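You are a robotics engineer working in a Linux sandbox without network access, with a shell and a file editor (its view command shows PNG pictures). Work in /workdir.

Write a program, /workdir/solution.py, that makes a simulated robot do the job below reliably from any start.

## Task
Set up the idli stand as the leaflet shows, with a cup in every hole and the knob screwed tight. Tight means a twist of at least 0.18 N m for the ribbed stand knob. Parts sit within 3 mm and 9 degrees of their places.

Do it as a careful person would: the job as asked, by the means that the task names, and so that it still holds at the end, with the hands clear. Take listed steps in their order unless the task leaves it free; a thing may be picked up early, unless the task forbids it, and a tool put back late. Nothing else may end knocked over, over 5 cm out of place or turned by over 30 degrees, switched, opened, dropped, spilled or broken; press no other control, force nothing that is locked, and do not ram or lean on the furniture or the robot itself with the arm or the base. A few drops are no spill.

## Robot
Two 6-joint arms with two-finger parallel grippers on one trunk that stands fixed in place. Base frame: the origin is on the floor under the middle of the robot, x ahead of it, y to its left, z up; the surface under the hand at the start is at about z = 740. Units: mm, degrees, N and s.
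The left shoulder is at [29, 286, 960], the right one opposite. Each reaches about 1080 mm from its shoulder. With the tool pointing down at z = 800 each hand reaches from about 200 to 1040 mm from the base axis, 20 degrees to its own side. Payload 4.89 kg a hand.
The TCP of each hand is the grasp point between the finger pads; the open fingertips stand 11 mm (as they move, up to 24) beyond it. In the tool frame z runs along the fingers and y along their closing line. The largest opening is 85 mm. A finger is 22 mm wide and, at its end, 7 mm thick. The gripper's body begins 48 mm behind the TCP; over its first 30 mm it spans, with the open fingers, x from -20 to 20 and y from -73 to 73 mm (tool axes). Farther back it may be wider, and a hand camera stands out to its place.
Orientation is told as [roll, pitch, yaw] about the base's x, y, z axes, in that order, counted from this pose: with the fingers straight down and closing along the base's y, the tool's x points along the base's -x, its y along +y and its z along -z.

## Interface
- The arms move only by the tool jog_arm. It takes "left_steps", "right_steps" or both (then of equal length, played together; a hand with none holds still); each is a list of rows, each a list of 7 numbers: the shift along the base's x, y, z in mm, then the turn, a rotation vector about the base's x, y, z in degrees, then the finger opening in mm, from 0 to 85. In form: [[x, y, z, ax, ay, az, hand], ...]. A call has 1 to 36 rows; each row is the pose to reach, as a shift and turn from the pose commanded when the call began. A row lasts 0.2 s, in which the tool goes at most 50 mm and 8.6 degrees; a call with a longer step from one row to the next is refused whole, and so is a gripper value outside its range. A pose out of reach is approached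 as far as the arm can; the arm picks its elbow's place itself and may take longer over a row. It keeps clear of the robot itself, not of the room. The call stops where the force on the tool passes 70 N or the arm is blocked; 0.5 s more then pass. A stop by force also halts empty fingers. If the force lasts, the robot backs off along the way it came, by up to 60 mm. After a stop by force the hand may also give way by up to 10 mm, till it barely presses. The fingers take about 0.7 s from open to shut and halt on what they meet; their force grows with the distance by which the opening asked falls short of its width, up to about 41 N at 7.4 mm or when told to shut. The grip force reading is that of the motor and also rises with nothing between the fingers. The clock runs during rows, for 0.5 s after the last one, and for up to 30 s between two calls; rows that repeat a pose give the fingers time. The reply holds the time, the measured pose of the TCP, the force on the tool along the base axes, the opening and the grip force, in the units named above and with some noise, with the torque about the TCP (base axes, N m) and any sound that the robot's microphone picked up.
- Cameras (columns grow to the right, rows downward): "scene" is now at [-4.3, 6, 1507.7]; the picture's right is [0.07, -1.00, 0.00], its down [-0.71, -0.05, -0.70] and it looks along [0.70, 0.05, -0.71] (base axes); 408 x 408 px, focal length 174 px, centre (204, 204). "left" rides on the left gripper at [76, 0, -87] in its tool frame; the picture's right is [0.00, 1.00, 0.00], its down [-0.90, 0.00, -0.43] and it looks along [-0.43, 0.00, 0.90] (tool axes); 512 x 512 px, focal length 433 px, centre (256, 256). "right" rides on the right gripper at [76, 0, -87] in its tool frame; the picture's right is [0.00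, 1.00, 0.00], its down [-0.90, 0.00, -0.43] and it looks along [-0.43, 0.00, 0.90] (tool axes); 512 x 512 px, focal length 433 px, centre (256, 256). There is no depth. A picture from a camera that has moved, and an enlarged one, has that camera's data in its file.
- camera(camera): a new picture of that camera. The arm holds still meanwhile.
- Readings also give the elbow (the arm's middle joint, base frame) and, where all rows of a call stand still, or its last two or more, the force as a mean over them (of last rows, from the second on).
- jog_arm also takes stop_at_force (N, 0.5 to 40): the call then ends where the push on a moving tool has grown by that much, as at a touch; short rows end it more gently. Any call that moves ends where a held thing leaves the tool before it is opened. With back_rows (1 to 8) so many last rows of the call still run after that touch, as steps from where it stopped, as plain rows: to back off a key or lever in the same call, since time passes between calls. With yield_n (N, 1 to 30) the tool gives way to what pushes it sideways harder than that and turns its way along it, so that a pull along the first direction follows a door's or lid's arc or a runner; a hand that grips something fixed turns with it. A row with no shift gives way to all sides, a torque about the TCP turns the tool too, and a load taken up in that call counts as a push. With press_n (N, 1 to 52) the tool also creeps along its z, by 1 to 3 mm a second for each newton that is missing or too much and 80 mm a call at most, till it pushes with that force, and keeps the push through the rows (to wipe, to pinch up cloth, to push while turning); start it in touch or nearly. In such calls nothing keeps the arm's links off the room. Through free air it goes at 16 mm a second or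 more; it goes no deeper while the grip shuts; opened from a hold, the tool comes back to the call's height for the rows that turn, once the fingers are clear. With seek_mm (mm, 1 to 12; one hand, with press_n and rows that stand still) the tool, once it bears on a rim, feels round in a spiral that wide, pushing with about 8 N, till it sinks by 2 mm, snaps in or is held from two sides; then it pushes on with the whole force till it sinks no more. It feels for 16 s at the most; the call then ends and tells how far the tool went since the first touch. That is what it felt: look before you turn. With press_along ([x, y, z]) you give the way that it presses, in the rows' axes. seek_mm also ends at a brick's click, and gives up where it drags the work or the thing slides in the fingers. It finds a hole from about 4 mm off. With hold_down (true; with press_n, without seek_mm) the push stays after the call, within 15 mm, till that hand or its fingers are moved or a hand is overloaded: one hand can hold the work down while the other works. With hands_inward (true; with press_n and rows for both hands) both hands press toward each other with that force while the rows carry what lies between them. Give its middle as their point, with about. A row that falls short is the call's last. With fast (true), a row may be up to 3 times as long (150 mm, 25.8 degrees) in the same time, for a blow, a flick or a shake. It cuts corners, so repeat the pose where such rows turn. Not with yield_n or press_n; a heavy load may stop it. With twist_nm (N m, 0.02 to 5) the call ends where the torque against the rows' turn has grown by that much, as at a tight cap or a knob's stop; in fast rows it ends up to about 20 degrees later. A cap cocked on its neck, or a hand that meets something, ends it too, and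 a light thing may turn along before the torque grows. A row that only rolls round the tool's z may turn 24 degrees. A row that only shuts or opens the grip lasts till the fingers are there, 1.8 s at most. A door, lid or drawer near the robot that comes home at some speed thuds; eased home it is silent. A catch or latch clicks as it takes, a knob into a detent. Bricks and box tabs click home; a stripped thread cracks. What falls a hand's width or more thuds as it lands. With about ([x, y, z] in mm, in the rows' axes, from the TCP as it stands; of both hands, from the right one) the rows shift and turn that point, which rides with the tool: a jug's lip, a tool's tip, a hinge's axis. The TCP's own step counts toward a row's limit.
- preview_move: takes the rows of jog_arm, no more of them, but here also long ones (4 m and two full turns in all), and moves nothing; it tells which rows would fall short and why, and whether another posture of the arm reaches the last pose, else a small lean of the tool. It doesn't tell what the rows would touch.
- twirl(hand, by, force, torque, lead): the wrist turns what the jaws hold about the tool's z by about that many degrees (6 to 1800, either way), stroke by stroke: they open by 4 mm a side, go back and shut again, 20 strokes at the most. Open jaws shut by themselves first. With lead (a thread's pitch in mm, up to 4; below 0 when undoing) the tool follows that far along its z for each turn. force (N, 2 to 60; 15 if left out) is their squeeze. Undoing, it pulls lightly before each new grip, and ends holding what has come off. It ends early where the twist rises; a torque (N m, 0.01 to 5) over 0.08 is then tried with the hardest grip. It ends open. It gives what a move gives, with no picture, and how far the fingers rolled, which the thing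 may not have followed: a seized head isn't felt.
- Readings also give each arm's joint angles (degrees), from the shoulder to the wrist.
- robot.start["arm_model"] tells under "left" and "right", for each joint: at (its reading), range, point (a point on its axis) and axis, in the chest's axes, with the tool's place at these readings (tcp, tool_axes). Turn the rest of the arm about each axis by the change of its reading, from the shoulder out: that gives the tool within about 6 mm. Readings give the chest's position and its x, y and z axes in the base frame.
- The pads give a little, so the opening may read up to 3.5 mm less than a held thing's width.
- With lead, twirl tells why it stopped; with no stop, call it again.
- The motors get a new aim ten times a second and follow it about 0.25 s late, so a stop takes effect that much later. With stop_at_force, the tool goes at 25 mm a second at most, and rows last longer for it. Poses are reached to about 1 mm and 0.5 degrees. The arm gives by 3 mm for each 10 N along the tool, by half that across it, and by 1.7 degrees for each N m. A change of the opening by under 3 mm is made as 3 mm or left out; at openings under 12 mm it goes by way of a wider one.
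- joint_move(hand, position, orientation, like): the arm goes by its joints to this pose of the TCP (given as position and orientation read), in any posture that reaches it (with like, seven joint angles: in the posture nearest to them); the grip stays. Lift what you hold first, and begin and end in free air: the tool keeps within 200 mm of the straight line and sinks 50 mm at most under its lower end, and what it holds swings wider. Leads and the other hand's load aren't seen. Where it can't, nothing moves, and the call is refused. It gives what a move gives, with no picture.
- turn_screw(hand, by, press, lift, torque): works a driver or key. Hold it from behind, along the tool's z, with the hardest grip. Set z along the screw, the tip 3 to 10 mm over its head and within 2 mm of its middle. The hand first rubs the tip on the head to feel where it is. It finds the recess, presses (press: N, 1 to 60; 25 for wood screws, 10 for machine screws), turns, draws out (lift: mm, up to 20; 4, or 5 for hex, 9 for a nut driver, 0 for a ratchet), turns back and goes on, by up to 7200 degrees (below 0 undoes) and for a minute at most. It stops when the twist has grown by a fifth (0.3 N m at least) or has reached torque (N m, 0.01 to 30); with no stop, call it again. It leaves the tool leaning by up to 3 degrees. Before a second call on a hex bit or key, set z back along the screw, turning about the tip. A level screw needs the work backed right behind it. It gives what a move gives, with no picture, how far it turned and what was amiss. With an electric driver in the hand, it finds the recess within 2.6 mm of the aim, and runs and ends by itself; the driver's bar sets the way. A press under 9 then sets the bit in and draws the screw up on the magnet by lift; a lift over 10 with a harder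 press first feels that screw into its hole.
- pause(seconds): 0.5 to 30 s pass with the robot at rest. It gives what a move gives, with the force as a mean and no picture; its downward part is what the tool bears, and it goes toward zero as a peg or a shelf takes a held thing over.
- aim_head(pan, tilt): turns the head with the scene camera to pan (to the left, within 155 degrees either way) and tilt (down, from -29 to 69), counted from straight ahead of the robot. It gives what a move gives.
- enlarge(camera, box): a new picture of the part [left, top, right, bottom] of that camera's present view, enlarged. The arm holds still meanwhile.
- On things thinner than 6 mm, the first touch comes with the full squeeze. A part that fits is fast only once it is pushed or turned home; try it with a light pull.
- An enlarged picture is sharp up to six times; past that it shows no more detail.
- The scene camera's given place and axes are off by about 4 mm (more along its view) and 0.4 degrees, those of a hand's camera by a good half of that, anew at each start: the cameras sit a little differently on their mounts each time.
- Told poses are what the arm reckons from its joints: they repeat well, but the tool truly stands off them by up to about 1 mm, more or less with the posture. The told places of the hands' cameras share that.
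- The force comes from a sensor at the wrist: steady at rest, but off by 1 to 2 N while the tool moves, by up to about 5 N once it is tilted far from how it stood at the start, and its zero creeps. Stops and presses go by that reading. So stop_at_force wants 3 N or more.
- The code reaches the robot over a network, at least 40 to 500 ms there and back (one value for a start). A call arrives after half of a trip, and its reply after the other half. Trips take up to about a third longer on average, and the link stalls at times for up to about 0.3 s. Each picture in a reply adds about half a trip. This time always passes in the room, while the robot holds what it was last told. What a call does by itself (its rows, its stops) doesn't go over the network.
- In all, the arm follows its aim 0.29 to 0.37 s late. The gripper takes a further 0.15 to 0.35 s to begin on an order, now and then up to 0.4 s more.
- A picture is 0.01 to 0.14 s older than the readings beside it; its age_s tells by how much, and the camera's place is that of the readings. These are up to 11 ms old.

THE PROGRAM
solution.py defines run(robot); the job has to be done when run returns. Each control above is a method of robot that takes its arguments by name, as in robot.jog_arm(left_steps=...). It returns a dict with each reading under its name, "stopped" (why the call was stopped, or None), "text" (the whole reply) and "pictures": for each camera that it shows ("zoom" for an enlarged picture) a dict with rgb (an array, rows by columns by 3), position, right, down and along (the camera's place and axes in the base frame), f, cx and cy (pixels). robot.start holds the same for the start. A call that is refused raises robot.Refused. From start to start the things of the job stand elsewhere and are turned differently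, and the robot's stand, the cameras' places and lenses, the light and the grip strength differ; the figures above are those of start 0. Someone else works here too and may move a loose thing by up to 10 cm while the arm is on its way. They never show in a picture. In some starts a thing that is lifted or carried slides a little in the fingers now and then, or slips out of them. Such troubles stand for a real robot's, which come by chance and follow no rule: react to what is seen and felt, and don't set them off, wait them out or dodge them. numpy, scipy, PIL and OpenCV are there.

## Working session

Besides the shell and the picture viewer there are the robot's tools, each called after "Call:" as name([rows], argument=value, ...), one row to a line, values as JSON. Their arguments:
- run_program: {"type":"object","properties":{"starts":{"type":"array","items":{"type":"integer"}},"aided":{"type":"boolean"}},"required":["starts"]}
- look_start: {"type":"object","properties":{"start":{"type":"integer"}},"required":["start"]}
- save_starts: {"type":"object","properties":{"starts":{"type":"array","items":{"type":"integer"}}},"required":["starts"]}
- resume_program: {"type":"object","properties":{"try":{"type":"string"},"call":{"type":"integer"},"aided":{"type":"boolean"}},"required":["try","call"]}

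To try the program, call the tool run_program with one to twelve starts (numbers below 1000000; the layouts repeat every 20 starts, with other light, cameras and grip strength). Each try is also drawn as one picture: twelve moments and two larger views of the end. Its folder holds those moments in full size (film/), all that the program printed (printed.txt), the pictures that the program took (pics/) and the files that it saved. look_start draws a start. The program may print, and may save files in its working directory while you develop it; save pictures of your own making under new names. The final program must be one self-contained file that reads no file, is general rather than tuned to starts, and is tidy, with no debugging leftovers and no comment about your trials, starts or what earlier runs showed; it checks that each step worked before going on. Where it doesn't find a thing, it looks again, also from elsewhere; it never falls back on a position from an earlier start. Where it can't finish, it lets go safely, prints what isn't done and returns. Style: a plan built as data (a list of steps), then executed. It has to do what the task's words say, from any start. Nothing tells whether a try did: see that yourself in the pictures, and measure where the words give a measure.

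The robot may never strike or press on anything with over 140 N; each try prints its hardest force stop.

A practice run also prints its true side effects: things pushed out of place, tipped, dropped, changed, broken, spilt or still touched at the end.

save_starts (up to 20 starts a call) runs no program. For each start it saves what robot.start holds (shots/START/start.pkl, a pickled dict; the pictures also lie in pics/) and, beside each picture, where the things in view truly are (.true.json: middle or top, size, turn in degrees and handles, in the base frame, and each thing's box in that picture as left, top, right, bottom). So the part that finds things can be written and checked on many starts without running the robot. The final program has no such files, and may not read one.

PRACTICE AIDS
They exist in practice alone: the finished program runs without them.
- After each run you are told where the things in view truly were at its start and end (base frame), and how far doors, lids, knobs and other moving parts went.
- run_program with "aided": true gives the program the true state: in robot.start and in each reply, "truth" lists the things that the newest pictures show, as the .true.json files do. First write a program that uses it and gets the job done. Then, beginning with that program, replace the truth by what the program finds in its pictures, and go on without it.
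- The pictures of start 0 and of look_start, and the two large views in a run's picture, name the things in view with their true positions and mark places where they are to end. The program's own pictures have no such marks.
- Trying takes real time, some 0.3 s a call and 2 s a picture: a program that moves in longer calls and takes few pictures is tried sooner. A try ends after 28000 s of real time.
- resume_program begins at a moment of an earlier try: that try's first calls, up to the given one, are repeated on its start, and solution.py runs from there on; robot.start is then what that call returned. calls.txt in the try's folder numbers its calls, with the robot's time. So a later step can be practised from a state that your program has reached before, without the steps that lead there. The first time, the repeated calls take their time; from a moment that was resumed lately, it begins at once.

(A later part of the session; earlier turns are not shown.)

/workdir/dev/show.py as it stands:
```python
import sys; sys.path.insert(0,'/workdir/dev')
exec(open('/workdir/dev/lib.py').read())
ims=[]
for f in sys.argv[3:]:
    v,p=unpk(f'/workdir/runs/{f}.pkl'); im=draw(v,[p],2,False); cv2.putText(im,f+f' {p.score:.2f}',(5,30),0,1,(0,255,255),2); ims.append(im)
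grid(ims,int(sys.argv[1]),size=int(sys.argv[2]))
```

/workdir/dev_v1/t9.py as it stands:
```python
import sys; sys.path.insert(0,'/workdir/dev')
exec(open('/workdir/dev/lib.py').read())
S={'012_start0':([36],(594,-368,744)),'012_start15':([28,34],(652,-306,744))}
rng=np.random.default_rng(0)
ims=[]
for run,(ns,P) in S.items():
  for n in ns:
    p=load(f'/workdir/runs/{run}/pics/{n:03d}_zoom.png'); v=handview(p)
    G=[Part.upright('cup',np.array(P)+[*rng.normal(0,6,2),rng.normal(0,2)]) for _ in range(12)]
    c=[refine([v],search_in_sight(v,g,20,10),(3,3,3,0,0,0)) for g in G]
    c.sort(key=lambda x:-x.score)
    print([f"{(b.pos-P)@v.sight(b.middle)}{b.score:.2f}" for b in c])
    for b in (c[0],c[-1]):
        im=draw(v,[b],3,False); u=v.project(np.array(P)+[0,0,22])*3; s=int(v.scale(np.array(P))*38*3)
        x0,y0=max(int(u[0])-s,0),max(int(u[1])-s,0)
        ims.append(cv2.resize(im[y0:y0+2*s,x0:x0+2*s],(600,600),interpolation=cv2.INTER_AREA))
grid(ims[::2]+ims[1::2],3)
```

View /workdir/start0/pics/000_scene.png

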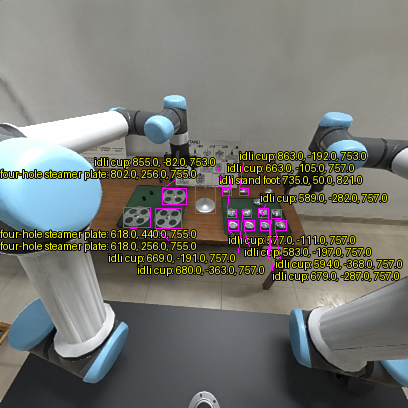

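```bash
cd /workdir; cat dev/t9.py; grep -h "confirm\|measure_held cup\|locate cup" runs/013_start*/log.txt | grep cup | cut -c1-170 | head -120
```

```text
import sys; sys.path.insert(0,'/workdir/dev')
exec(open('/workdir/dev/lib.py').read())
rng=np.random.default_rng(0)
for w,t,sp in(('locate cup','loc_cup',20),('measure_held cup','measur',12),('confirm \w+ cup','confir',4)):
  E=[];t0=time.time()
  for f,v,p,T,l in list(cases('013_*',w,t)):
    if T is None or int(f.split('/o')[1][:3])<31: continue
    left=f.split('/')[0]+str(np.round(v.screens[0].local(v.eye),1)[0]) in('013_start076.6','013_start1576.4','013_start276.9','013_start675.9')
    T=T-v.sight(T)[:,2]*2.5*left
    g=p.shifted(T-p.middle+rng.normal(0,sp/6,3)*[1,1,.5])
    q=refine([v],search_in_sight(v,g,sp,10),(3,3,3,1,1,0))
    e=(q.middle-T)@v.sight(T); E.append((*e,q.score))
    if abs(e[2])>2.5 or np.abs(e[:2]).max()>3.2 or q.score<.3: print(f,e,round(q.score,2),l.split()[3])
  E=np.array(E); print(w,len(E),np.median(E,0),E.std(0),E[:,3].min().round(2),'t',(time.time()-t0)/len(E))
[26 t71]   locate cup [ 597.2 -370.8  737.7] y0.0 tilt0.0 s0.67 err [ 3.2 -2.8 -6.3] tilt 0 moved [-2.  -3.8 -6.3]
[26 t71]   locate cup [ 598.6 -365.1  737.8] y0.0 tilt0.0 s0.66 err [ 4.6  2.9 -6.2] tilt 0 moved [-0.6  1.9 -6.2]
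[26 t71]   locate cup [ 592.8 -362.9  738.2] y0.0 tilt0.0 s0.71 err [-1.2  5.1 -5.8] tilt 0 moved [-6.4  4.1 -5.8]
[26 t71]   locate cup [ 601.  -368.7  740.3] y0.0 tilt0.0 s0.71 err [ 7.  -0.7 -3.7] tilt 0 moved [ 1.8 -1.7 -3.7]
[102 t249]   locate cup [ 864.2 -354.2  739.5] y0.0 tilt0.0 s0.51  moved [-3.1 -0.7 -0.5]
[109 t270]   measure_held cup [777.4  76.6 809. ] y28.3 tilt0.3 s0.46  slid [ 0.7  0.7 -0.2] spun 0.0 w52.1
[118 t287]   confirm False cup [779.2  78.2 763.9] y28.2 tilt0.8 s0.36  off [ 2.9  0.4 -3. ]
[123 t307]   confirm True cup [777.7  76.  769.5] y28.3 tilt0.6 s0.60  off [0.2 0.1 0.8]
[127 t323]   locate cup [ 863.4 -190.8  739.7] y0.0 tilt0.0 s0.69 err [ 0.4  1.2 -0.3] tilt 0 moved [-2.  -0.5 -0.3]
[134 t343]   measure_held cup [712.9  90.3 808.7] y-61.7 tilt0.3 s0.63 err [ 0.9  0.4 -0.3] tilt 0 slid [0.5 0.6 0.2] spun 0.0 w51.5
[143 t361]   confirm False cup [714.3  86.9 765.6] y-61.7 tilt0.6 s0.47 err [ 3.2 -1.  -3.4] tilt 0 off [ 3.1 -2.3 -2. ]
[148 t379]   confirm True cup [712.2  88.4 769.5] y-62.4 tilt0.8 s0.52 err [1.1 0.5 0.5] tilt 0 off [ 0.3 -0.9 -0.3]
[152 t395]   locate cup [ 680.4 -361.7  743.9] y0.0 tilt0.0 s0.69 err [ 0.4  1.3 -0.1] tilt 0 moved [-2.3 -0.7 -0.1]
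[159 t409]   measure_held cup [703.7  28.5 804.3] y67.6 tilt0.2 s0.44 err [ 6.8  4.6 -5.7] tilt 0 slid [ 8.2  0.8 -5.6] spun 0.0 w52.1
[168 t426]   confirm False cup [698.3  25.9 764.5] y68.0 tilt0.6 s0.21 err [ 4.3  3.1 -7.5] tilt 9 off [ 1.7  0.5 -3.7]
[173 t444]   confirm False cup [699.6  23.2 770.4] y68.4 tilt1.1 s0.28 err [ 5.7  0.4 -1.6] tilt 9 off [ 1.6 -0.6  1.3]
[189 t488]   confirm False cup [693.8  21.  772.2] y-11.4 tilt2.0 s0.34 err [ 0.1 -1.7  0.2] tilt 9 off [-3.9 -2.1  3.3]
[237 t660]   locate cup [ 760.7 -269.9  743.7] y0.0 tilt0.0 s0.66  moved [-2.  -0.5 -0.3]
[244 t674]   measure_held cup [698.3  25.4 808.4] y38.6 tilt0.4 s0.42  slid [ 0.6  0.7 -0.1] spun -0.0 w52.1
[323 t833]   measure_held cup [ 872.9 -188.7  777.7] y8.4 tilt1.7 s0.34  slid [ 9.   0.3 -2.5] spun -0.0 w51.5
[343 t881]   confirm False cup [699.3  24.7 765.3] y-12.9 tilt1.5 s0.46 err [ 4.5 -1.  -3.7] tilt 0 off [ 1.3 -0.1 -4. ]
[391 t1056]   locate cup [ 855.1 -192.1  739.6] y0.0 tilt0.0 s0.59  moved [-2.  -0.5 -0.4]
[398 t1070]   measure_held cup [698.1  25.9 808.7] y27.0 tilt0.3 s0.43  slid [ 0.5  0.7 -0.1] spun -0.0 w51.5
[471 t1219]   measure_held cup [ 863.7 -190.3  777.9] y-3.8 tilt1.7 s0.33  slid [ 8.1  0.4 -1.2] spun -0.0 w51.2
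[491 t1269]   confirm True cup [697.7  26.  768.4] y-13.6 tilt1.7 s0.52 err [ 2.  -0.8 -0.6] tilt 0 off [-0.2  0.3 -0.3]
[495 t1285]   locate cup [ 849.7 -192.2  739.5] y0.0 tilt0.0 s0.52  moved [-1.8 -0.4 -0.5]
[502 t1299]   measure_held cup [763.2  10.8 808.1] y-63.8 tilt0.2 s0.44  slid [-0.2  0.7 -0.1] spun 0.0 w51.5
[511 t1317]   confirm False cup [762.3  10.3 765.2] y-63.9 tilt1.1 s0.42  off [ 1.1 -0.7 -3.8]
[516 t1335]   confirm True cup [763.5  10.9 769.4] y-63.8 tilt0.7 s0.59  off [0.5 0.9 0.5]
[520 t1341]   confirm True cup [779.2  76.1 769.3] y-13.3 tilt0.7 s0.60  off [0.  0.7 0.7]
[520 t1341]   confirm False cup [716.4  90.1 765.8] y-13.3 tilt1.1 s0.48 err [ 4.5  0.3 -3.2] tilt 0 off [ 2.9 -0.6 -2.8]
[520 t1341]   confirm True cup [696.6  26.3 769.7] y-13.3 tilt0.7 s0.51 err [ 0.5 -0.6  0.7] tilt 0 off [-1.7  0.8  1.1]
[520 t1341]   confirm True cup [763.6  10.6 768.9] y-13.3 tilt0.7 s0.58  off [-0.1  0.5  0.3]
[536 t1381]   confirm True cup [713.8  90.6 769.3] y-13.0 tilt0.7 s0.51 err [1.6 0.6 0.3] tilt 0 off [ 0.6 -0.7  0.2]
[540 t1387]   confirm True cup [779.3  76.1 769.4] y-13.0 tilt0.7 s0.60  off [0.  0.6 0.7]
[540 t1387]   confirm False cup [716.4  90.1 766. ] y-13.0 tilt1.2 s0.49 err [ 4.6  0.3 -3. ] tilt 0 off [ 2.9 -0.4 -2.8]
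[540 t1387]   confirm False cup [700.   24.6 765.2] y-13.0 tilt1.4 s0.48 err [ 4.1 -2.1 -3.8] tilt 0 off [ 1.6 -0.4 -3.6]
[540 t1387]   confirm True cup [763.9  10.5 769. ] y-13.0 tilt0.8 s0.58  off [-0.3  0.5  0.2]
[556 t1426]   confirm False cup [715.9  90.2 766.4] y-13.0 tilt1.2 s0.47 err [ 4.1  0.4 -2.6] tilt 0 off [ 3.2 -0.8 -2.6]
[604 t1594]   locate cup [ 594.8 -367.4  743.8] y0.0 tilt0.0 s0.72 err [ 0.8  0.6 -0.2] tilt 0 moved [-2.1 -0.2 -0.2]
[611 t1610]   measure_held cup [713.3  91.2 808.3] y-43.0 tilt0.3 s0.61 err [ 0.2  0.3 -0.7] tilt 0 slid [ 1.   0.7 -0.1] spun -0.0 w51.2
[694 t1779]   measure_held cup [ 854.4 -191.5  777.7] y17.1 tilt0.6 s0.63 err [ 5.4  1.4 -2.3] tilt 1 slid [ 4.6 -0.7 -2.1] spun 0.0 w51.2
[714 t1826]   confirm True cup [712.6  91.1 770.1] y-12.8 tilt0.4 s0.55 err [0.5 0.1 1.1] tilt 0 off [-0.2  0.1  0.1]
[718 t1832]   confirm False cup [701.   23.3 764.7] y-12.8 tilt1.5 s0.46 err [ 5.1 -2.4 -4.3] tilt 0 off [ 3.4 -1.9 -5.6]
[766 t2005]   locate cup [ 844.6 -191.7  739.8] y0.0 tilt0.0 s0.58 err [ 0.6  1.3 -0.2] tilt 0 moved [-1.9 -0.5 -0.2]
[773 t2021]   measure_held cup [697.8  26.3 810.3] y17.1 tilt0.2 s0.50 err [ 0.8  1.3 -0.7] tilt 0 slid [ 0.2  0.7 -0.3] spun 0.0 w51.2
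[851 t2181]   measure_held cup [ 844.4 -191.2  779.7] y-3.0 tilt0.3 s0.57 err [ 1.4  0.9 -0.3] tilt 0 slid [ 0.1 -0.  -0.1] spun 0.0 w51.2
[871 t2232]   confirm True cup [714.4  92.6 769.8] y-103.6 tilt0.6 s0.54 err [1.3 0.7 0.8] tilt 0 off [0.1 0.8 0.6]
[875 t2238]   confirm True cup [763.   11.2 770.1] y-104.0 tilt0.4 s0.57  off [-0.1  0.3 -0. ]
[875 t2238]   confirm True cup [779.4  76.1 770.2] y-104.0 tilt0.4 s0.59  off [0.1 0.  0.1]
[875 t2238]   confirm True cup [714.1  92.4 770.2] y-104.0 tilt0.4 s0.53 err [1.  0.5 1.2] tilt 0 off [-0.   0.1  0.1]
[875 t2238]   confirm False cup [701.   25.  764.5] y-104.0 tilt1.6 s0.47 err [ 5.1 -1.7 -4.5] tilt 0 off [ 3.3 -1.9 -5.6]
[891 t2280]   confirm True cup [714.2  92.3 769.6] y166.4 tilt0.6 s0.53 err [1.1 0.4 0.6] tilt 0 off [0.2 0.8 0.6]
[895 t2286]   confirm False cup [700.1  25.3 765.5] y166.0 tilt1.6 s0.45 err [ 4.2 -1.4 -3.5] tilt 0 off [ 2.5 -1.5 -4.6]
[895 t2286]   confirm True cup [762.9  11.2 770.1] y166.0 tilt0.5 s0.58  off [-0.1  0.3 -0. ]
[895 t2286]   confirm True cup [779.2  76.1 770.3] y166.0 tilt0.4 s0.59  off [0.1 0.1 0.2]
[895 t2286]   confirm True cup [713.9  92.5 770.2] y166.0 tilt0.4 s0.53 err [0.8 0.5 1.2] tilt 0 off [-0.1  0.2  0.2]
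[26 t65]   locate cup [ 649.3 -306.7  744.6] y0.0 tilt0.0 s0.64 err [-2.7 -0.7  0.6] tilt 0 moved [-2.3  1.3  0.6]
[26 t65]   locate cup [ 652.3 -307.7  744.4] y0.0 tilt0.0 s0.60 err [ 0.3 -1.7  0.4] tilt 0 moved [0.7 0.3 0.4]
[26 t65]   locate cup [ 653.6 -305.3  744.6] y0.0 tilt0.0 s0.68 err [1.6 0.7 0.6] tilt 0 moved [2.1 2.8 0.6]
[26 t65]   locate cup [ 651.5 -307.8  745.1] y0.0 tilt0.0 s0.66 err [-0.5 -1.8  1.1] tilt 0 moved [-0.1  0.2  1.1]
[142 t298]   locate cup [652.3 -45.6 746.4] y0.0 tilt0.0 s0.60 err [0.3 2.4 2.4] tilt 0 moved [0.7 1.5 2.4]
[149 t316]   measure_held cup [878.6 123.7 806.1] y55.3 tilt6.0 s0.24 err [ 0.4  2.1 -1. ] tilt 0 slid [ 1.4  2.  -3.8] spun 0.1 w51.4
[151 t322]   measure_held cup [652.7 -43.9 785.6] y5.5 tilt0.3 s0.51 err [0.7 2.1 2.6] tilt 0 slid [ 0.3  1.5 -0.5] spun -0.0 w51.1
[171 t375]   locate cup [ 904.5 -317.2  739.6] y0.0 tilt0.0 s0.65  moved [ 0.9  1.4 -4.4]
[178 t391]   measure_held cup [816.1 136.1 806. ] y-14.9 tilt0.6 s0.57  slid [ 5.2 -0.4 -2.8] spun -0.0 w51.4
[187 t406]   confirm True cup [810.8 135.6 767.9] y-15.0 tilt0.4 s0.53  off [-0.2 -1.2  0.4]
[190 t415]   locate cup [ 930.  -193.5  739.4] y0.0 tilt0.0 s0.56  moved [-5.1  2.2 -0.6]
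[197 t427]   measure_held cup [794.2  72.4 807.2] y15.1 tilt0.1 s0.48  slid [ 0.4  0.3 -0.6] spun 0.0 w52.2
[206 t442]   confirm True cup [794.6  72.8 767.9] y15.8 tilt0.5 s0.43  off [0.5 0.5 0.4]
[210 t470]   locate cup [652.4 -45.7 746.6] y0.0 tilt0.0 s0.61 err [0.4 2.3 2.6] tilt 0 moved [0.6 1.6 2.6]
[217 t486]   measure_held cup [860.1  56.8 806.6] y-24.1 tilt0.4 s0.40 err [0.2 2.9 2.6] tilt 0 slid [ 0.4  1.5 -0.7] spun 0.0 w51.1
[226 t502]   confirm True cup [859.7  57.  771.3] y-23.6 tilt0.3 s0.45 err [0.7 2.1 2.3] tilt 0 off [-0.2 -0.8  2.1]
[229 t509]   locate cup [ 652.1 -131.5  746.7] y0.0 tilt0.0 s0.56 err [0.1 2.5 2.7] tilt 0 moved [0.5 2.2 2.7]
[236 t528]   measure_held cup [879.  126.5 804.8] y56.5 tilt0.3 s0.33 err [ 3.   3.6 -1.2] tilt 0 slid [ 4.  2. -4.] spun 0.0 w51.4
[245 t544]   confirm False cup [872.9 120.3 771.3] y56.6 tilt0.4 s0.35 err [-0.2  1.3  2.3] tilt 0 off [-2.5 -2.   2.1]
[249 t550]   confirm True cup [874.7 120.6 769.1] y56.6 tilt0.9 s0.57 err [1.5 1.7 0.1] tilt 0 off [-0.8 -1.3  0.1]
[253 t556]   confirm False cup [812.9 137.3 765.8] y76.5 tilt1.3 s0.41  off [ 2.8 -0.1 -2.9]
[253 t556]   confirm False cup [797.1  71.9 765.6] y76.5 tilt1.3 s0.43  off [ 2.8 -0.1 -3.1]
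[253 t556]   confirm True cup [859.4  55.3 769.3] y76.5 tilt0.7 s0.56 err [1.2 1.4 0.3] tilt 0 off [-0.6 -1.2  0.6]
[253 t556]   confirm False cup [878.2 120.4 765.9] y76.5 tilt1.8 s0.55 err [ 5.1  1.8 -3.1] tilt 0 off [ 2.6 -1.1 -2.8]
[269 t590]   confirm True cup [809.1 137.4 770.3] y75.4 tilt0.3 s0.47  off [-0.6 -1.2 -0.1]
[273 t595]   confirm False cup [796.7  71.9 766.2] y76.1 tilt1.3 s0.41  off [ 3.  -0.2 -3. ]
[322 t758]   locate cup [ 823.6 -219.1  743.4] y0.0 tilt0.0 s0.64  moved [-2.7  2.1 -0.6]
[329 t770]   measure_held cup [793.5  73.1 809.4] y-13.8 tilt0.3 s0.47  slid [-0.3  0.3 -0.5] spun -0.0 w51.4
[398 t902]   measure_held cup [656.1 -42.3 787.2] y-14.2 tilt1.6 s0.43  slid [ 3.9  0.  -0.1] spun -0.0 w51.4
[418 t946]   confirm True cup [875.8 119.5 769.6] y-106.0 tilt0.7 s0.57 err [0.7 1.6 0.6] tilt 0 off [-0.7 -0.6 -0.1]
[422 t951]   confirm False cup [794.9  72.8 765.9] y-106.1 tilt1.6 s0.45  off [ 1.7 -1.  -3.4]
[471 t1119]   locate cup [ 737.5 -305.5  743.7] y0.0 tilt0.0 s0.65 err [-0.5  0.5 -0.3] tilt 0 moved [-1.1  1.9 -0.3]
[478 t1132]   measure_held cup [793.5  75.6 809.3] y34.1 tilt0.6 s0.47 err [-0.6  1.6 -0.7] tilt 1 slid [ 0.2  0.3 -1.1] spun 0.0 w52.2
[575 t1311]   measure_held cup [657.1 310.1 783.8] y43.5 tilt1.6 s0.38 err [ 3.8  4.9 -3.2] tilt 8 slid [ 6.   0.  -0.9] spun -0.0 w50.7
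[595 t1356]   confirm False cup [815.9 139.4 766.1] y163.5 tilt1.5 s0.44  off [ 3.1 -0.4 -2.7]
[649 t1556]   locate cup [649.1 303.4 745.8] y0.0 tilt0.0 s0.65 err [-0.9  2.4  1.8] tilt 0 moved [-1.3 -0.6  1.8]
[656 t1569]   measure_held cup [816.5 138.6 805.9] y-56.8 tilt0.9 s0.51 err [ 2.4  0.8 -1.1] tilt 0 slid [ 3.8  2.1 -3.2] spun 0.0 w51.1
[741 t1724]   measure_held cup [657.3 304.5 780.8] y3.8 tilt0.5 s0.44 err [ 7.4  2.5 -5.2] tilt 3 slid [ 4.5 -0.9 -3.5] spun -0.0 w51.1
[761 t1768]   confirm True cup [875.5 120.8 770.4] y75.1 tilt0.5 s0.57 err [0.4 1.9 1.4] tilt 0 off [-0.3 -1.5  0.2]
[765 t1773]   confirm True cup [810.4 139.4 770.3] y75.0 tilt0.4 s0.52  off [-0.3  0.1  0.1]
[765 t1773]   confirm False cup [796.   73.  765.9] y75.0 tilt1.7 s0.42  off [ 2.9 -1.1 -4.4]
[765 t1773]   confirm True cup [858.   56.6 770.5] y75.0 tilt0.4 s0.57 err [-0.1  1.7  1.5] tilt 0 off [-0.2 -0.4  0.3]
[765 t1773]   confirm True cup [875.3 120.5 770.4] y75.0 tilt0.5 s0.56 err [0.2 1.6 1.4] tilt 0 off [-0.3 -1.4  0.1]
[781 t1810]   confirm True cup [875.5 120.6 770.3] y-104.9 tilt0.5 s0.57 err [0.4 1.7 1.3] tilt 0 off [-0.2 -1.5  0.2]
[785 t1815]   confirm True cup [858.1  56.6 770.5] y-104.9 tilt0.4 s0.56 err [0.  1.7 1.5] tilt 0 off [-0.3 -0.5  0.4]
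[785 t1815]   confirm True cup [875.4 120.6 770.4] y-104.9 tilt0.5 s0.57 err [0.3 1.6 1.4] tilt 0 off [-0.3 -1.5  0.2]
[785 t1815]   confirm True cup [810.5 139.5 770.3] y-104.9 tilt0.5 s0.51  off [-0.3  0.1  0.1]
[785 t1815]   confirm False cup [796.1  73.  765.8] y-104.9 tilt1.7 s0.44  off [ 2.8 -1.1 -4.4]
[29 t70]   locate cup [ 608.9 -198.2  745.2] y0.0 tilt0.0 s0.66 err [-1.1  2.8  1.2] tilt 0 moved [-0.4  1.4  1.2]
[29 t70]   locate cup [ 606.9 -202.1  745.1] y0.0 tilt0.0 s0.66 err [-3.1 -1.1  1.1] tilt 0 moved [-2.4 -2.4  1.1]
[29 t70]   locate cup [ 610.6 -204.8  745.6] y0.0 tilt0.0 s0.72 err [ 0.6 -3.8  1.6] tilt 0 moved [ 1.3 -5.1  1.6]
[29 t70]   locate cup [ 607.5 -201.9  742.4] y0.0 tilt0.0 s0.71 err [-2.5 -0.9 -1.6] tilt 0 moved [-1.8 -2.2 -1.6]
[102 t222]   locate cup [591.8  55.3 746.4] y0.0 tilt0.0 s0.64 err [-1.2 -0.7  2.4] tilt 0 moved [-1.2 -0.4  2.4]
[110 t245]   measure_held cup [726.2 258.4 808.7] y67.7 tilt0.3 s0.34 err [-0.7 -1.6  2.7] tilt 0 slid [ 0.4 -1.6 -0.2] spun -0.0 w52.1
[119 t260]   confirm True cup [725.3 258.  771.2] y68.0 tilt0.1 s0.35 err [-0.7 -2.   2.2] tilt 0 off [-0.2 -0.6  1.5]
[123 t275]   locate cup [ 851.5 -119.4  740.9] y0.0 tilt0.0 s0.32 err [-1.5 -0.4 -1.1] tilt 6 moved [ 1.  -0.8 -3.1]
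[130 t290]   measure_held cup [662.2 250.3 808.2] y8.1 tilt1.1 s0.34 err [ 1.4  0.4 -1.8] tilt 6 slid [ 3.3  0.6 -1.2] spun -0.0 w51.6
[139 t305]   confirm False cup [664.6 251.5 765.7] y7.8 tilt0.6 s0.37 err [ 4.5  1.5 -3.3] tilt 1 off [ 3.   1.3 -2.3]
[144 t322]   confirm False cup [661.6 249.5 765.1] y8.0 tilt1.7 s0.46 err [ 1.7 -0.2 -3.9] tilt 1 off [ 3.7 -0.3 -4.2]
[160 t357]   confirm False cup [662.2 249.3 765.2] y8.0 tilt1.5 s0.47 err [ 2.3 -0.4 -3.8] tilt 1 off [ 3.8 -0.4 -4.2]
[212 t526]   locate cup [ 782.4 -190.3  743.9] y0.0 tilt0.0 s0.71  moved [ 1.5 -1.4 -0.1]
[219 t541]   measure_held cup [661.8 250.4 808.7] y8.2 tilt0.5 s0.56  slid [ 3.2 -1.  -0.4] spun 0.0 w51.6
[325 t728]   measure_held cup [619.9 398.8 784.5] y38.1 tilt1.6 s0.41  slid [0.4 0.1 0.6] spun 0.0 w51.1
```

```bash
cd /workdir; python3 dev/show.py 3 500 013_start2/o110_measur 013_start2/o119_confir 013_start2/o130_measur 013_start2/o139_confir 013_start2/o144_confir 013_start2/o219_measur
```

```text
(no output)
```

View /workdir/view/a.jpg

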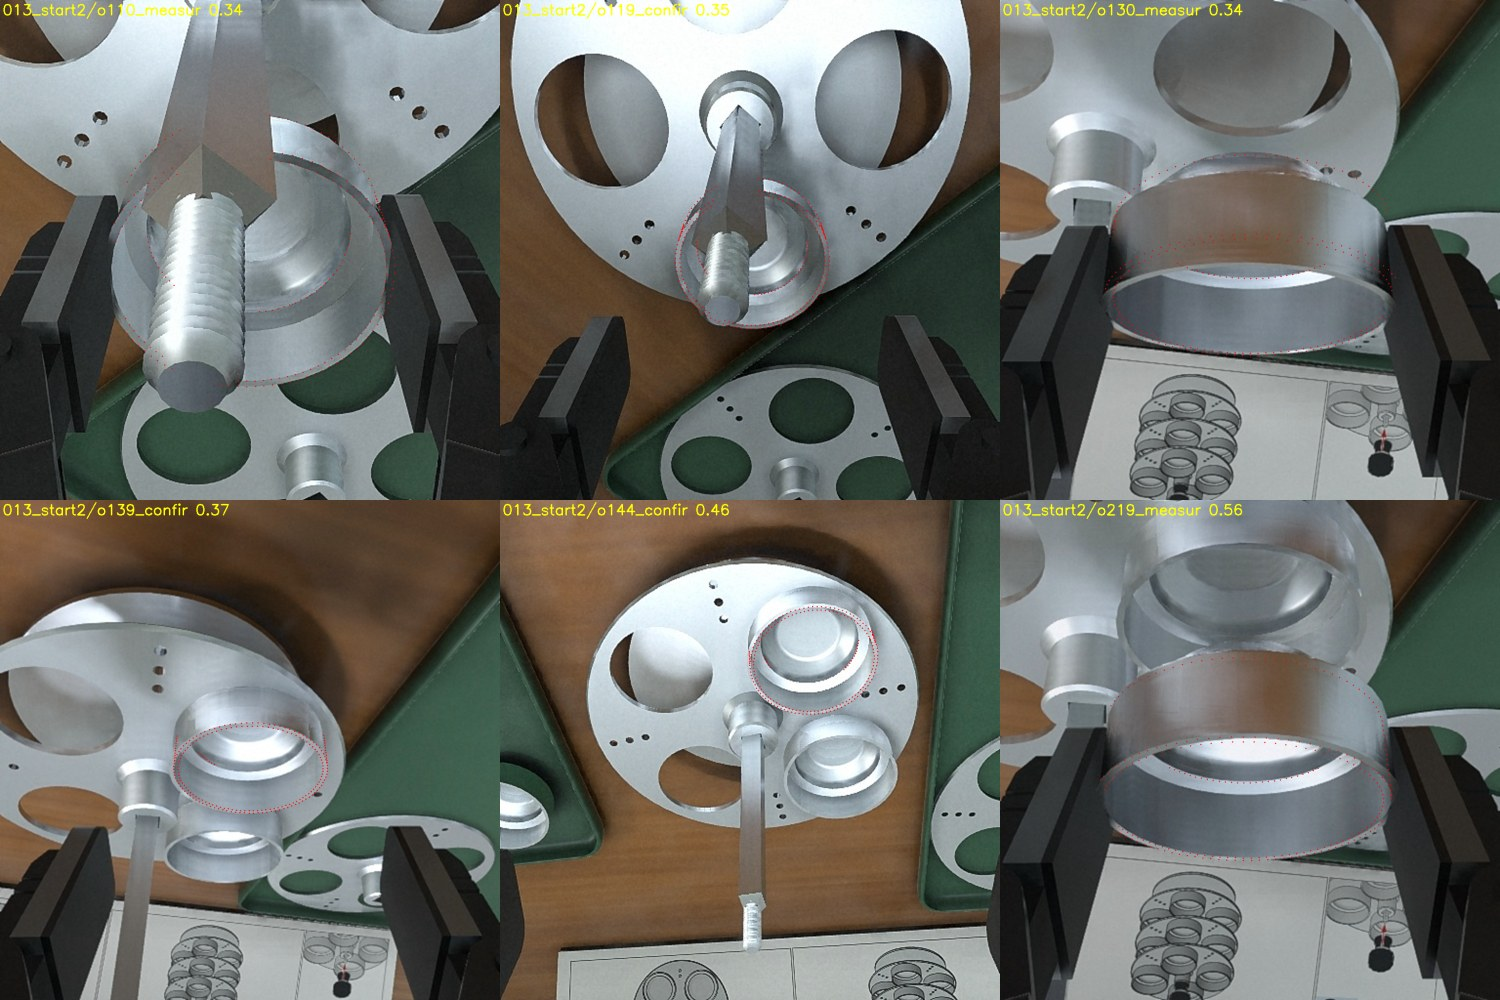

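```bash
cd /workdir; grep -h "END" runs/01[0-3]_start*/log.txt; grep -H "slipped" runs/*/log.txt | head; grep -H "measure_held \(spacer\|plate\)" runs/01*/log.txt | cut -c6-190; ls runs/013_start2 | grep -v "^o"; ls runs/013_start2/pics | wc -l; du -sh runs; df -h . | tail -1
```

```text
[178 t444] END real 476 cpu 42
[137 t338] END real 399 cpu 38
[554 t1306] END real 1819 cpu 236
[574 t1127] END real 1670 cpu 219
[895 t2286] END real 3770 cpu 287
[785 t1815] END real 3279 cpu 248
[1205 t2883] END real 4677 cpu 441
[909 t1924] END real 3605 cpu 242
runs/012_start15/log.txt:[77 t155] TROUBLE the spacer has slipped out of the left hand
runs/012_start6/log.txt:[96 t176] TROUBLE the spacer has slipped out of the left hand
runs/013_start15/log.txt:[92 t192] TROUBLE the spacer has slipped out of the left hand
011_start0/log.txt:[79 t195]   measure_held spacer [735.5  51.6 915.5] y-32.0 tilt0.9 s0.48 err [-0.6  0.7  1.5] tilt 0 slid [-0.6 -0.6  0.8] w22.4
011_start0/log.txt:[96 t233]   measure_held plate [734.4  51.3 915.3] y-12.0 tilt0.2 s0.43 err [ 0.4 -0.7  0.3] tilt 0 dyaw -0.0 slid [ 0.2 -0.6  0.9] w21.4
012_start0/log.txt:[111 t281]   measure_held spacer [736.   51.5 915.2] y-32.1 tilt1.0 s0.50 err [-0.2  0.5  1.2] tilt 0 slid [ 0.7 -0.6  0.6] w22.4
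012_start0/log.txt:[127 t319]   measure_held plate [733.2  48.6 916.2] y-11.5 tilt0.6 s0.19 err [ 0.3 -2.4  2.2] tilt 1 dyaw -4.5 slid [-0.4 -2.6  2.3] w21.1
012_start0/log.txt:[129 t325]   measure_held plate [616.9 439.5 779.6] y-11.6 tilt0.1 s0.17 err [-0.  -0.5  0.6] tilt 0 dyaw -8.6 slid [-0.6 -0.6 -4.7] w20.8
012_start0/log.txt:[131 t328]   measure_held plate [618.1 438.9 779.6] y-11.5 tilt0.2 s0.17 err [ 0.2 -0.1  0.6] tilt 0 dyaw -8.5 slid [-0.7 -0.6 -4.7] w20.8
012_start0/log.txt:[133 t332]   measure_held plate [617.2 439.  779.9] y-11.7 tilt0.2 s0.17 err [-0.8 -0.   0.9] tilt 0 dyaw -8.7 slid [-0.8 -0.6 -4.6] w20.8
012_start0/log.txt:[135 t335]   measure_held plate [617.4 439.5 779.3] y-11.6 tilt0.2 s0.17 err [-0.6 -0.5  1.3] tilt 0 dyaw -8.6 slid [-0.8 -0.6 -4.6] w20.8
012_start0/log.txt:[137 t338]   measure_held plate [617.4 439.5 779.3] y-11.6 tilt0.2 s0.17 err [-0.5 -0.5  1.3] tilt 0 dyaw -8.6 slid [-0.7 -0.5 -4.7] w20.8
012_start15/log.txt:[47 t108]   measure_held spacer [835.4  98.3 915.1] y-25.3 tilt0.4 s0.54 err [-0.6  2.2  1.1] tilt 0 slid [0.8 1.5 0.6] w22.9
012_start15/log.txt:[136 t318]   measure_held spacer [832.8  97.2 914.9] y4.6 tilt0.7 s0.53 err [-0.3  2.2  0.9] tilt 0 slid [1.4 1.5 0.7] w22.9
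012_start15/log.txt:[168 t374]   measure_held spacer [993.4 342.4 780.7] y14.3 tilt0.9 s0.49 err [-0.4  2.4  1.7] tilt 0 slid [-0.8  0.2  0.5] w22.9
012_start15/log.txt:[232 t550]   measure_held spacer [830.5  96.6 915.4] y4.5 tilt0.7 s0.57 err [-0.6  2.7  1.4] tilt 1 slid [0.4 1.5 1. ] w22.9
012_start15/log.txt:[264 t606]   measure_held spacer [992.7 341.5 781.1] y4.7 tilt1.1 s0.51 err [-1.1  3.4  1.1] tilt 0 slid [-1.   0.4  0.6] w22.9
012_start15/log.txt:[328 t779]   measure_held spacer [830.1  94.3 915.2] y4.5 tilt0.6 s0.54 err [-0.   2.4  1.2] tilt 0 slid [1.  1.6 0.4] w22.9
012_start15/log.txt:[360 t835]   measure_held spacer [993.  341.5 780.5] y4.8 tilt0.3 s0.51 err [-1.   3.5  1.5] tilt 0 slid [-0.7  0.2  0.6] w22.9
012_start15/log.txt:[426 t1021]   measure_held spacer [830.5  93.8 914.7] y4.5 tilt0.3 s0.53 err [1.4 1.8 0.7] tilt 0 slid [2.3 1.5 0.1] w22.9
012_start15/log.txt:[458 t1070]   measure_held spacer [995.1 340.7 779.6] y14.7 tilt1.2 s0.52 err [ 0.9  2.7 -0.4] tilt 6 slid [ 0.6  0.  -0.4] w22.9
012_start15/log.txt:[524 t1254]   measure_held spacer [828.4  94.5 914.8] y4.8 tilt0.7 s0.54 err [0.3 2.6 0.8] tilt 0 slid [1.2 1.5 0.6] w22.9
012_start6/log.txt:[64 t128]   measure_held spacer [805.6 174.  914.8] y-23.3 tilt0.5 s0.62 err [-0.3  1.   0.8] tilt 0 slid [1.6 0.6 1.1] w22.7
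012_start6/log.txt:[156 t311]   measure_held spacer [798.8 175.  916.3] y-13.4 tilt1.3 s0.62 err [-0.9  1.   1.3] tilt 1 slid [-0.   0.6  1.8] w22.4
012_start6/log.txt:[188 t359]   measure_held spacer [924.9 491.3 783.5] y6.4 tilt0.7 s0.61 err [-1.1  0.5  1.5] tilt 1 slid [-0.8  0.   0.4] w22.4
012_start6/log.txt:[253 t505]   measure_held spacer [799.5 173.8 915.9] y-13.4 tilt0.4 s0.60 err [-0.4  1.8  0.9] tilt 0 slid [2.4 0.7 1.5] w22.7
012_start6/log.txt:[285 t554]   measure_held spacer [923.2 491.3 784.5] y6.3 tilt1.3 s0.60 err [-1.5  0.4  1.5] tilt 1 slid [-1.3  0.   0.6] w22.7
012_start6/log.txt:[350 t702]   measure_held spacer [796.4 173.  915.7] y-23.8 tilt0.3 s0.60 err [-0.5  2.   1.7] tilt 0 slid [1.5 0.6 1.4] w22.7
012_start6/log.txt:[382 t750]   measure_held spacer [923.4 491.1 784.2] y6.7 tilt1.1 s0.60 err [-1.4  0.1  1.2] tilt 0 slid [-1.3  0.1  0.6] w22.7
012_start6/log.txt:[447 t894]   measure_held spacer [796.1 173.7 915. ] y-23.6 tilt0.5 s0.63 err [-0.9  1.7  1. ] tilt 0 slid [1.3 0.6 0.9] w22.4
012_start6/log.txt:[479 t942]   measure_held spacer [924.3 491.2 784. ] y6.3 tilt0.6 s0.60 err [-1.5  0.3  1. ] tilt 0 slid [-0.4  0.1  0.2] w22.4
012_start6/log.txt:[544 t1088]   measure_held spacer [794.3 171.7 915.3] y-23.3 tilt0.4 s0.62 err [-0.6  1.7  1.3] tilt 0 slid [1.6 0.6 1.3] w22.7
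013_start0/log.txt:[51 t132]   measure_held spacer [735.   50.9 915.3] y-32.2 tilt0.3 s0.47 err [-0.9  0.9  0.3] tilt 1 slid [-1.4 -0.5  1.1] spun 0.0 w22.4
013_start0/log.txt:[85 t204]   measure_held plate [736.2  50.4 914.7] y-12.0 tilt0.2 s0.43 err [ 0.3 -0.6  0.7] tilt 0 dyaw -0.0 slid [-0.1 -0.4  0.9] spun 0.0 w21.4
013_start15/log.txt:[51 t119]   measure_held spacer [843.7  96.2 913.2] y-25.7 tilt0.1 s0.44 err [ 7.7  0.3 -1.8] tilt 0 slid [ 8.5  1.1 -1.4] spun -0.0 w22.9
013_start15/log.txt:[128 t264]   measure_held plate [835.6  99.7 915.2] y-14.9 tilt0.3 s0.46 err [-0.5  2.7  0.2] tilt 0 dyaw 0.1 slid [0.3 1.5 0.5] spun -0.1 w20.7
013_start2/log.txt:[54 t122]   measure_held spacer [698.2 219.8 915.2] y-32.7 tilt2.6 s0.53 err [-1.3 -2.3  0.2] tilt 0 slid [ 1.6 -1.7  0.1] spun -0.0 w22.8
013_start2/log.txt:[86 t184]   measure_held plate [696.8 220.2 915.7] y6.8 tilt0.2 s0.46 err [-1.2 -1.7  0.7] tilt 0 dyaw -0.2 slid [ 0.2 -1.6  0.6] spun -0.0 w21.6
013_start2/log.txt:[589 t1311]   measure_held spacer [696.  219.9 915.3] y-21.8 tilt0.4 s0.53 err [-3.  -2.2  1.3] tilt 0 slid [ 0.2 -1.7  0.7] spun -0.0 w22.8
013_start2/log.txt:[622 t1371]   measure_held plate [697.1 220.1 914.9] y7.2 tilt0.3 s0.47 err [-0.9 -1.9 -0.1] tilt 0 dyaw 0.2 slid [ 0.1 -1.6  1. ] spun -0.2 w21.6
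013_start6/log.txt:[52 t108]   measure_held spacer [804.6 174.3 915.6] y-23.9 tilt0.3 s0.57 err [-1.4  1.3  1.6] tilt 0 slid [-0.1  0.7  1.4] spun 0.0 w22.7
013_start6/log.txt:[85 t162]   measure_held plate [803.6 174.7 916.5] y-11.8 tilt0.8 s0.46 err [-1.3  1.5  0.5] tilt 0 dyaw 0.2 slid [-0.3  0.7  2.1] spun 0.1 w20.8
calls.txt
film
film.png
log.txt
pics
printed.txt
solution.py
566
660M	runs
/dev/vda        252G  2.1G   80G   3% /
```

```bash
cd /workdir; time python3 dev/t9.py; cat runs/013_start2/printed.txt | tail -20
```

```text
locate cup 27 [0.47 0.28 0.28 0.55] [1.11 0.66 0.6  0.06] 0.31 t 0.4472120338016086
013_start15/o149_measur [1.15 2.05 2.28] 0.23 cup
013_start15/o575_measur [1.46 0.62 2.97] 0.3 cup
013_start2/o130_measur [-1.35  2.35 -3.42] 0.28 cup
013_start2/o541_measur [-0.39  2.46  2.71] 0.32 cup
013_start2/o941_measur [-0.04  5.15  8.15] 0.34 cup
measure_held cup 38 [0.72 0.33 0.42 0.46] [1.11 1.25 1.62 0.07] 0.23 t 0.26818057110435084
013_start0/o168_confir [ 1.68 -1.51 -0.37] 0.18 False
013_start0/o173_confir [0.99 2.65 0.81] 0.27 False
013_start0/o536_confir [0.98 1.2  2.53] 0.46 True
013_start0/o718_confir [-0.29  1.64  2.67] 0.45 False
013_start2/o673_confir [-0.44  1.68  0.83] 0.22 False
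013_start2/o678_confir [-0.47  0.52 -0.02] 0.26 False
013_start2/o694_confir [-0.2   0.64  0.02] 0.27 False
013_start2/o859_confir [ 0.32 -0.01  1.09] 0.22 False
013_start2/o864_confir [-0.41 -2.38  1.87] 0.26 False
013_start2/o880_confir [-0.06 -2.37  1.18] 0.24 False
013_start2/o1035_confir [-0.01 -1.   -0.69] 0.22 False
013_start2/o1040_confir [-0.91 -0.37  4.  ] 0.3 False
013_start2/o1056_confir [-0.85  0.42  1.36] 0.25 False
013_start2/o1141_confir [-0.82  0.66  1.36] 0.26 False
confirm \w+ cup 51 [0.32 0.5  0.89 0.44] [1.14 1.06 0.98 0.09] 0.18 t 0.17868502934773764
set cup 2 into plate 1: the cup does not sit in its place
set cup 2 into plate 1: the cup does not find its seat
check the cups of plate 1: a cup does not sit in its hole
check the cups of plate 1: the cup does not find its seat
set cup 2 into plate 2: the cup does not sit in its place
set cup 2 into plate 2: the cup does not sit in its place
set cup 2 into plate 2: the stand is not where it was
set cup 2 into plate 2: the cup does not sit in its place
set cup 2 into plate 2: the stand is not where it was
set cup 2 into plate 2: the stand is not where it was
Not done: set cup 2 into plate 2; set cup 3 into plate 2; set cup 4 into plate 2; check the cups of plate 2; slide spacer 3 down the rod; slide plate 3 down the rod; set cup 1 into plate 3; set cup 2 into plate 3; set cup 3 into plate 3; set cup 4 into plate 3; check the cups of plate 3; set the knob on the rod's thread; screw the knob tight; draw the hands clear/workdir/dev/t9.py:4: SyntaxWarning: invalid escape sequence '\w'
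  for w,t,sp in(('locate cup','loc_cup',20),('measure_held cup','measur',12),('confirm \w+ cup','confir',4)):

real	0m31.970s
user	0m31.378s
sys	0m2.340s
```

```bash
cd /workdir; python3 dev/show.py 4 400 013_start15/o149_measur 013_start15/o575_measur 013_start2/o541_measur 013_start2/o941_measur 013_start0/o168_confir 013_start0/o173_confir 013_start2/o673_confir 013_start2/o678_confir 013_start2/o859_confir 013_start2/o864_confir 013_start2/o1035_confir 013_start2/o1040_confir; grep -h "^\[\(664\|673\|678\|859\|864\|1035\|1040\|541\|941\) " runs/013_start2/log.txt | cut -c1-200; sed -n '/STEP set cup 2 into plate 2/,+22p' runs/013_start2/log.txt | cut -c1-200
```

```text
[541 t1223]   measure_held cup [596.   56.7 786.9] y17.8 tilt2.0 s0.45 err [ 4.6  1.5 -0.1] tilt 7 slid [ 3.4 -0.1  0.5] spun -0.0 w51.1
[664 t1461]   measure_held cup [668.9 253.2 851.3] y-2.8 tilt0.3 s0.57 err [ 8.   1.2 -2.7] tilt 0 slid [ 7.6 -0.3 -3.2] spun 0.0 w51.6
[673 t1476]   confirm False cup [659.4 249.2 813.6] y-2.4 tilt1.0 s0.26 err [ 2.6  0.2 -4.4] tilt 7 off [-2.  -1.3 -0.5]
[678 t1491]   fit_stand foot [696.2 221.7 741. ] y-79.9 tilt0.0 s0.39 err [-0.8 -1.3  1.5] tilt 0 dyaw 3.1 moved [-3.1  0.1]
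[678 t1491]   confirm False cup [655.6 248.  814.9] y0.1 tilt0.5 s0.31 err [-1.5 -1.  -3.1] tilt 7 off [-1.8 -0.9 -1.1]
[678 t1491] TROUBLE the cup does not sit in its place
[859 t1883]   confirm False cup [661.1 253.1 812.1] y0.3 tilt0.5 s0.21 err [1.  2.2 0.1] tilt 4 off [ 1.2  3.8 -3.4]
[864 t1897]   fit_stand foot [696.3 221.4 740.9] y-80.1 tilt0.0 s0.29 err [-0.7 -0.6  1.4] tilt 0 dyaw 1.9 moved [-2.5 -0.9]
[864 t1897]   confirm False cup [657.8 249.7 811.5] y-0.1 tilt1.4 s0.21 err [-2.2 -0.9 -0.5] tilt 4 off [ 0.4  1.4 -4.4]
[864 t1897] TROUBLE the cup does not sit in its place
[941 t2126]   measure_held cup [669.9 253.9 859.3] y-12.6 tilt14.4 s0.34 err [6.8 1.9 0.9] tilt 27 slid [8.9 0.4 1.8] spun -0.9 w51.1
[1035 t2391]   confirm False cup [663.3 253.  812.7] y-18.9 tilt0.5 s0.23 err [ 4.4 -0.1 -4.3] tilt 7 off [-1.5 -1.8 -1.9]
[1040 t2406]   fit_stand foot [696.7 221.6 740.4] y-85.0 tilt0.0 s0.34 err [-0.3 -0.4  0.9] tilt 0 dyaw -3.0 moved [-2.3 -0.1]
[1040 t2406]   confirm False cup [656.4 252.1 817.9] y-15.0 tilt1.7 s0.34 err [-2.3 -1.1  0.9] tilt 7 off [-3.6 -0.2  2.5]
[1040 t2406] TROUBLE the cup does not sit in its place
[654 t1438] STEP set cup 2 into plate 2 cpu 178
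[654 t1438]  take right cup [ 689.7 -109.6  744. ] score 14.7 lean 28 yaw 20
[657 t1446]   locate cup [ 690.9 -110.   744.1] y0.0 tilt0.0 s0.72 err [0.9 0.  0.1] tilt 0 moved [ 1.2 -0.4  0.1]
[664 t1461]   measure_held cup [668.9 253.2 851.3] y-2.8 tilt0.3 s0.57 err [ 8.   1.2 -2.7] tilt 0 slid [ 7.6 -0.3 -3.2] spun 0.0 w51.6
[665 t1461]   fit_stand foot [699.3 221.6 739.1] y-82.4 tilt0.0 s0.39 err [ 2.3 -1.4 -0.4] tilt 0 dyaw 0.6 moved [ 0.4 -0.9]
[667 t1466]     nudge [0. 0. 0.] F [ 0.9 -0.3 -0.3] at [646.1 245.6 889.6]
[669 t1471]     nudge [0. 0. 0.] F [ 0.8 -0.1  1.3] at [646.4 246.5 856.7]
[670 t1473]    > stopped in row 5 (right hand): touch [646.8, 245.9, 855.4] F [1.4, -0.1, 1.7] M [-0.01, 0.05, 0.04] w 51.6
[670 t1473]   lower over seat [ 0.7 -0.2  3. ]
[673 t1476]   confirm False cup [659.4 249.2 813.6] y-2.4 tilt1.0 s0.26 err [ 2.6  0.2 -4.4] tilt 7 off [-2.  -1.3 -0.5]
[678 t1491]   fit_stand foot [696.2 221.7 741. ] y-79.9 tilt0.0 s0.39 err [-0.8 -1.3  1.5] tilt 0 dyaw 3.1 moved [-3.1  0.1]
[678 t1491]   confirm False cup [655.6 248.  814.9] y0.1 tilt0.5 s0.31 err [-1.5 -1.  -3.1] tilt 7 off [-1.8 -0.9 -1.1]
[678 t1491] TROUBLE the cup does not sit in its place
[686 t1501]   find_stand foot [696.7 220.6 740. ] y-80.1 tilt0.0 s0.38 err [-0.3 -2.4  0.5] tilt 0 dyaw 2.9
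[686 t1501]   detect p(811,390)0.63 c(604,-115)0.67 c(599,-30)0.64 c(588,54)0.64 c(678,61)0.63 c(720,-32)0.62 c(758,76)0.62 s(920,508)0.52 k(963,548)0.46
[690 t1521]   fit_stand foot [696.1 221.9 740.8] y-79.9 tilt0.0 s0.40 err [-0.9 -1.1  1.3] tilt 0 dyaw 3.1 moved [-0.6  1.3]
[694 t1526]   fit_stand foot [696.3 222.  741.1] y-79.9 tilt0.0 s0.39 err [-0.7 -1.   1.6] tilt 0 dyaw 3.1 moved [0.2 0.1]
[694 t1526]   confirm False cup [655.7 248.5 814.9] y10.1 tilt0.2 s0.31 err [-1.4 -0.5 -3.1] tilt 7 off [-1.7 -0.7 -1.2]
[697 t1535]   detect 
[699 t1540]   detect 
[702 t1552]   detect 
[704 t1557]   detect 
[708 t1574]   detect 
```

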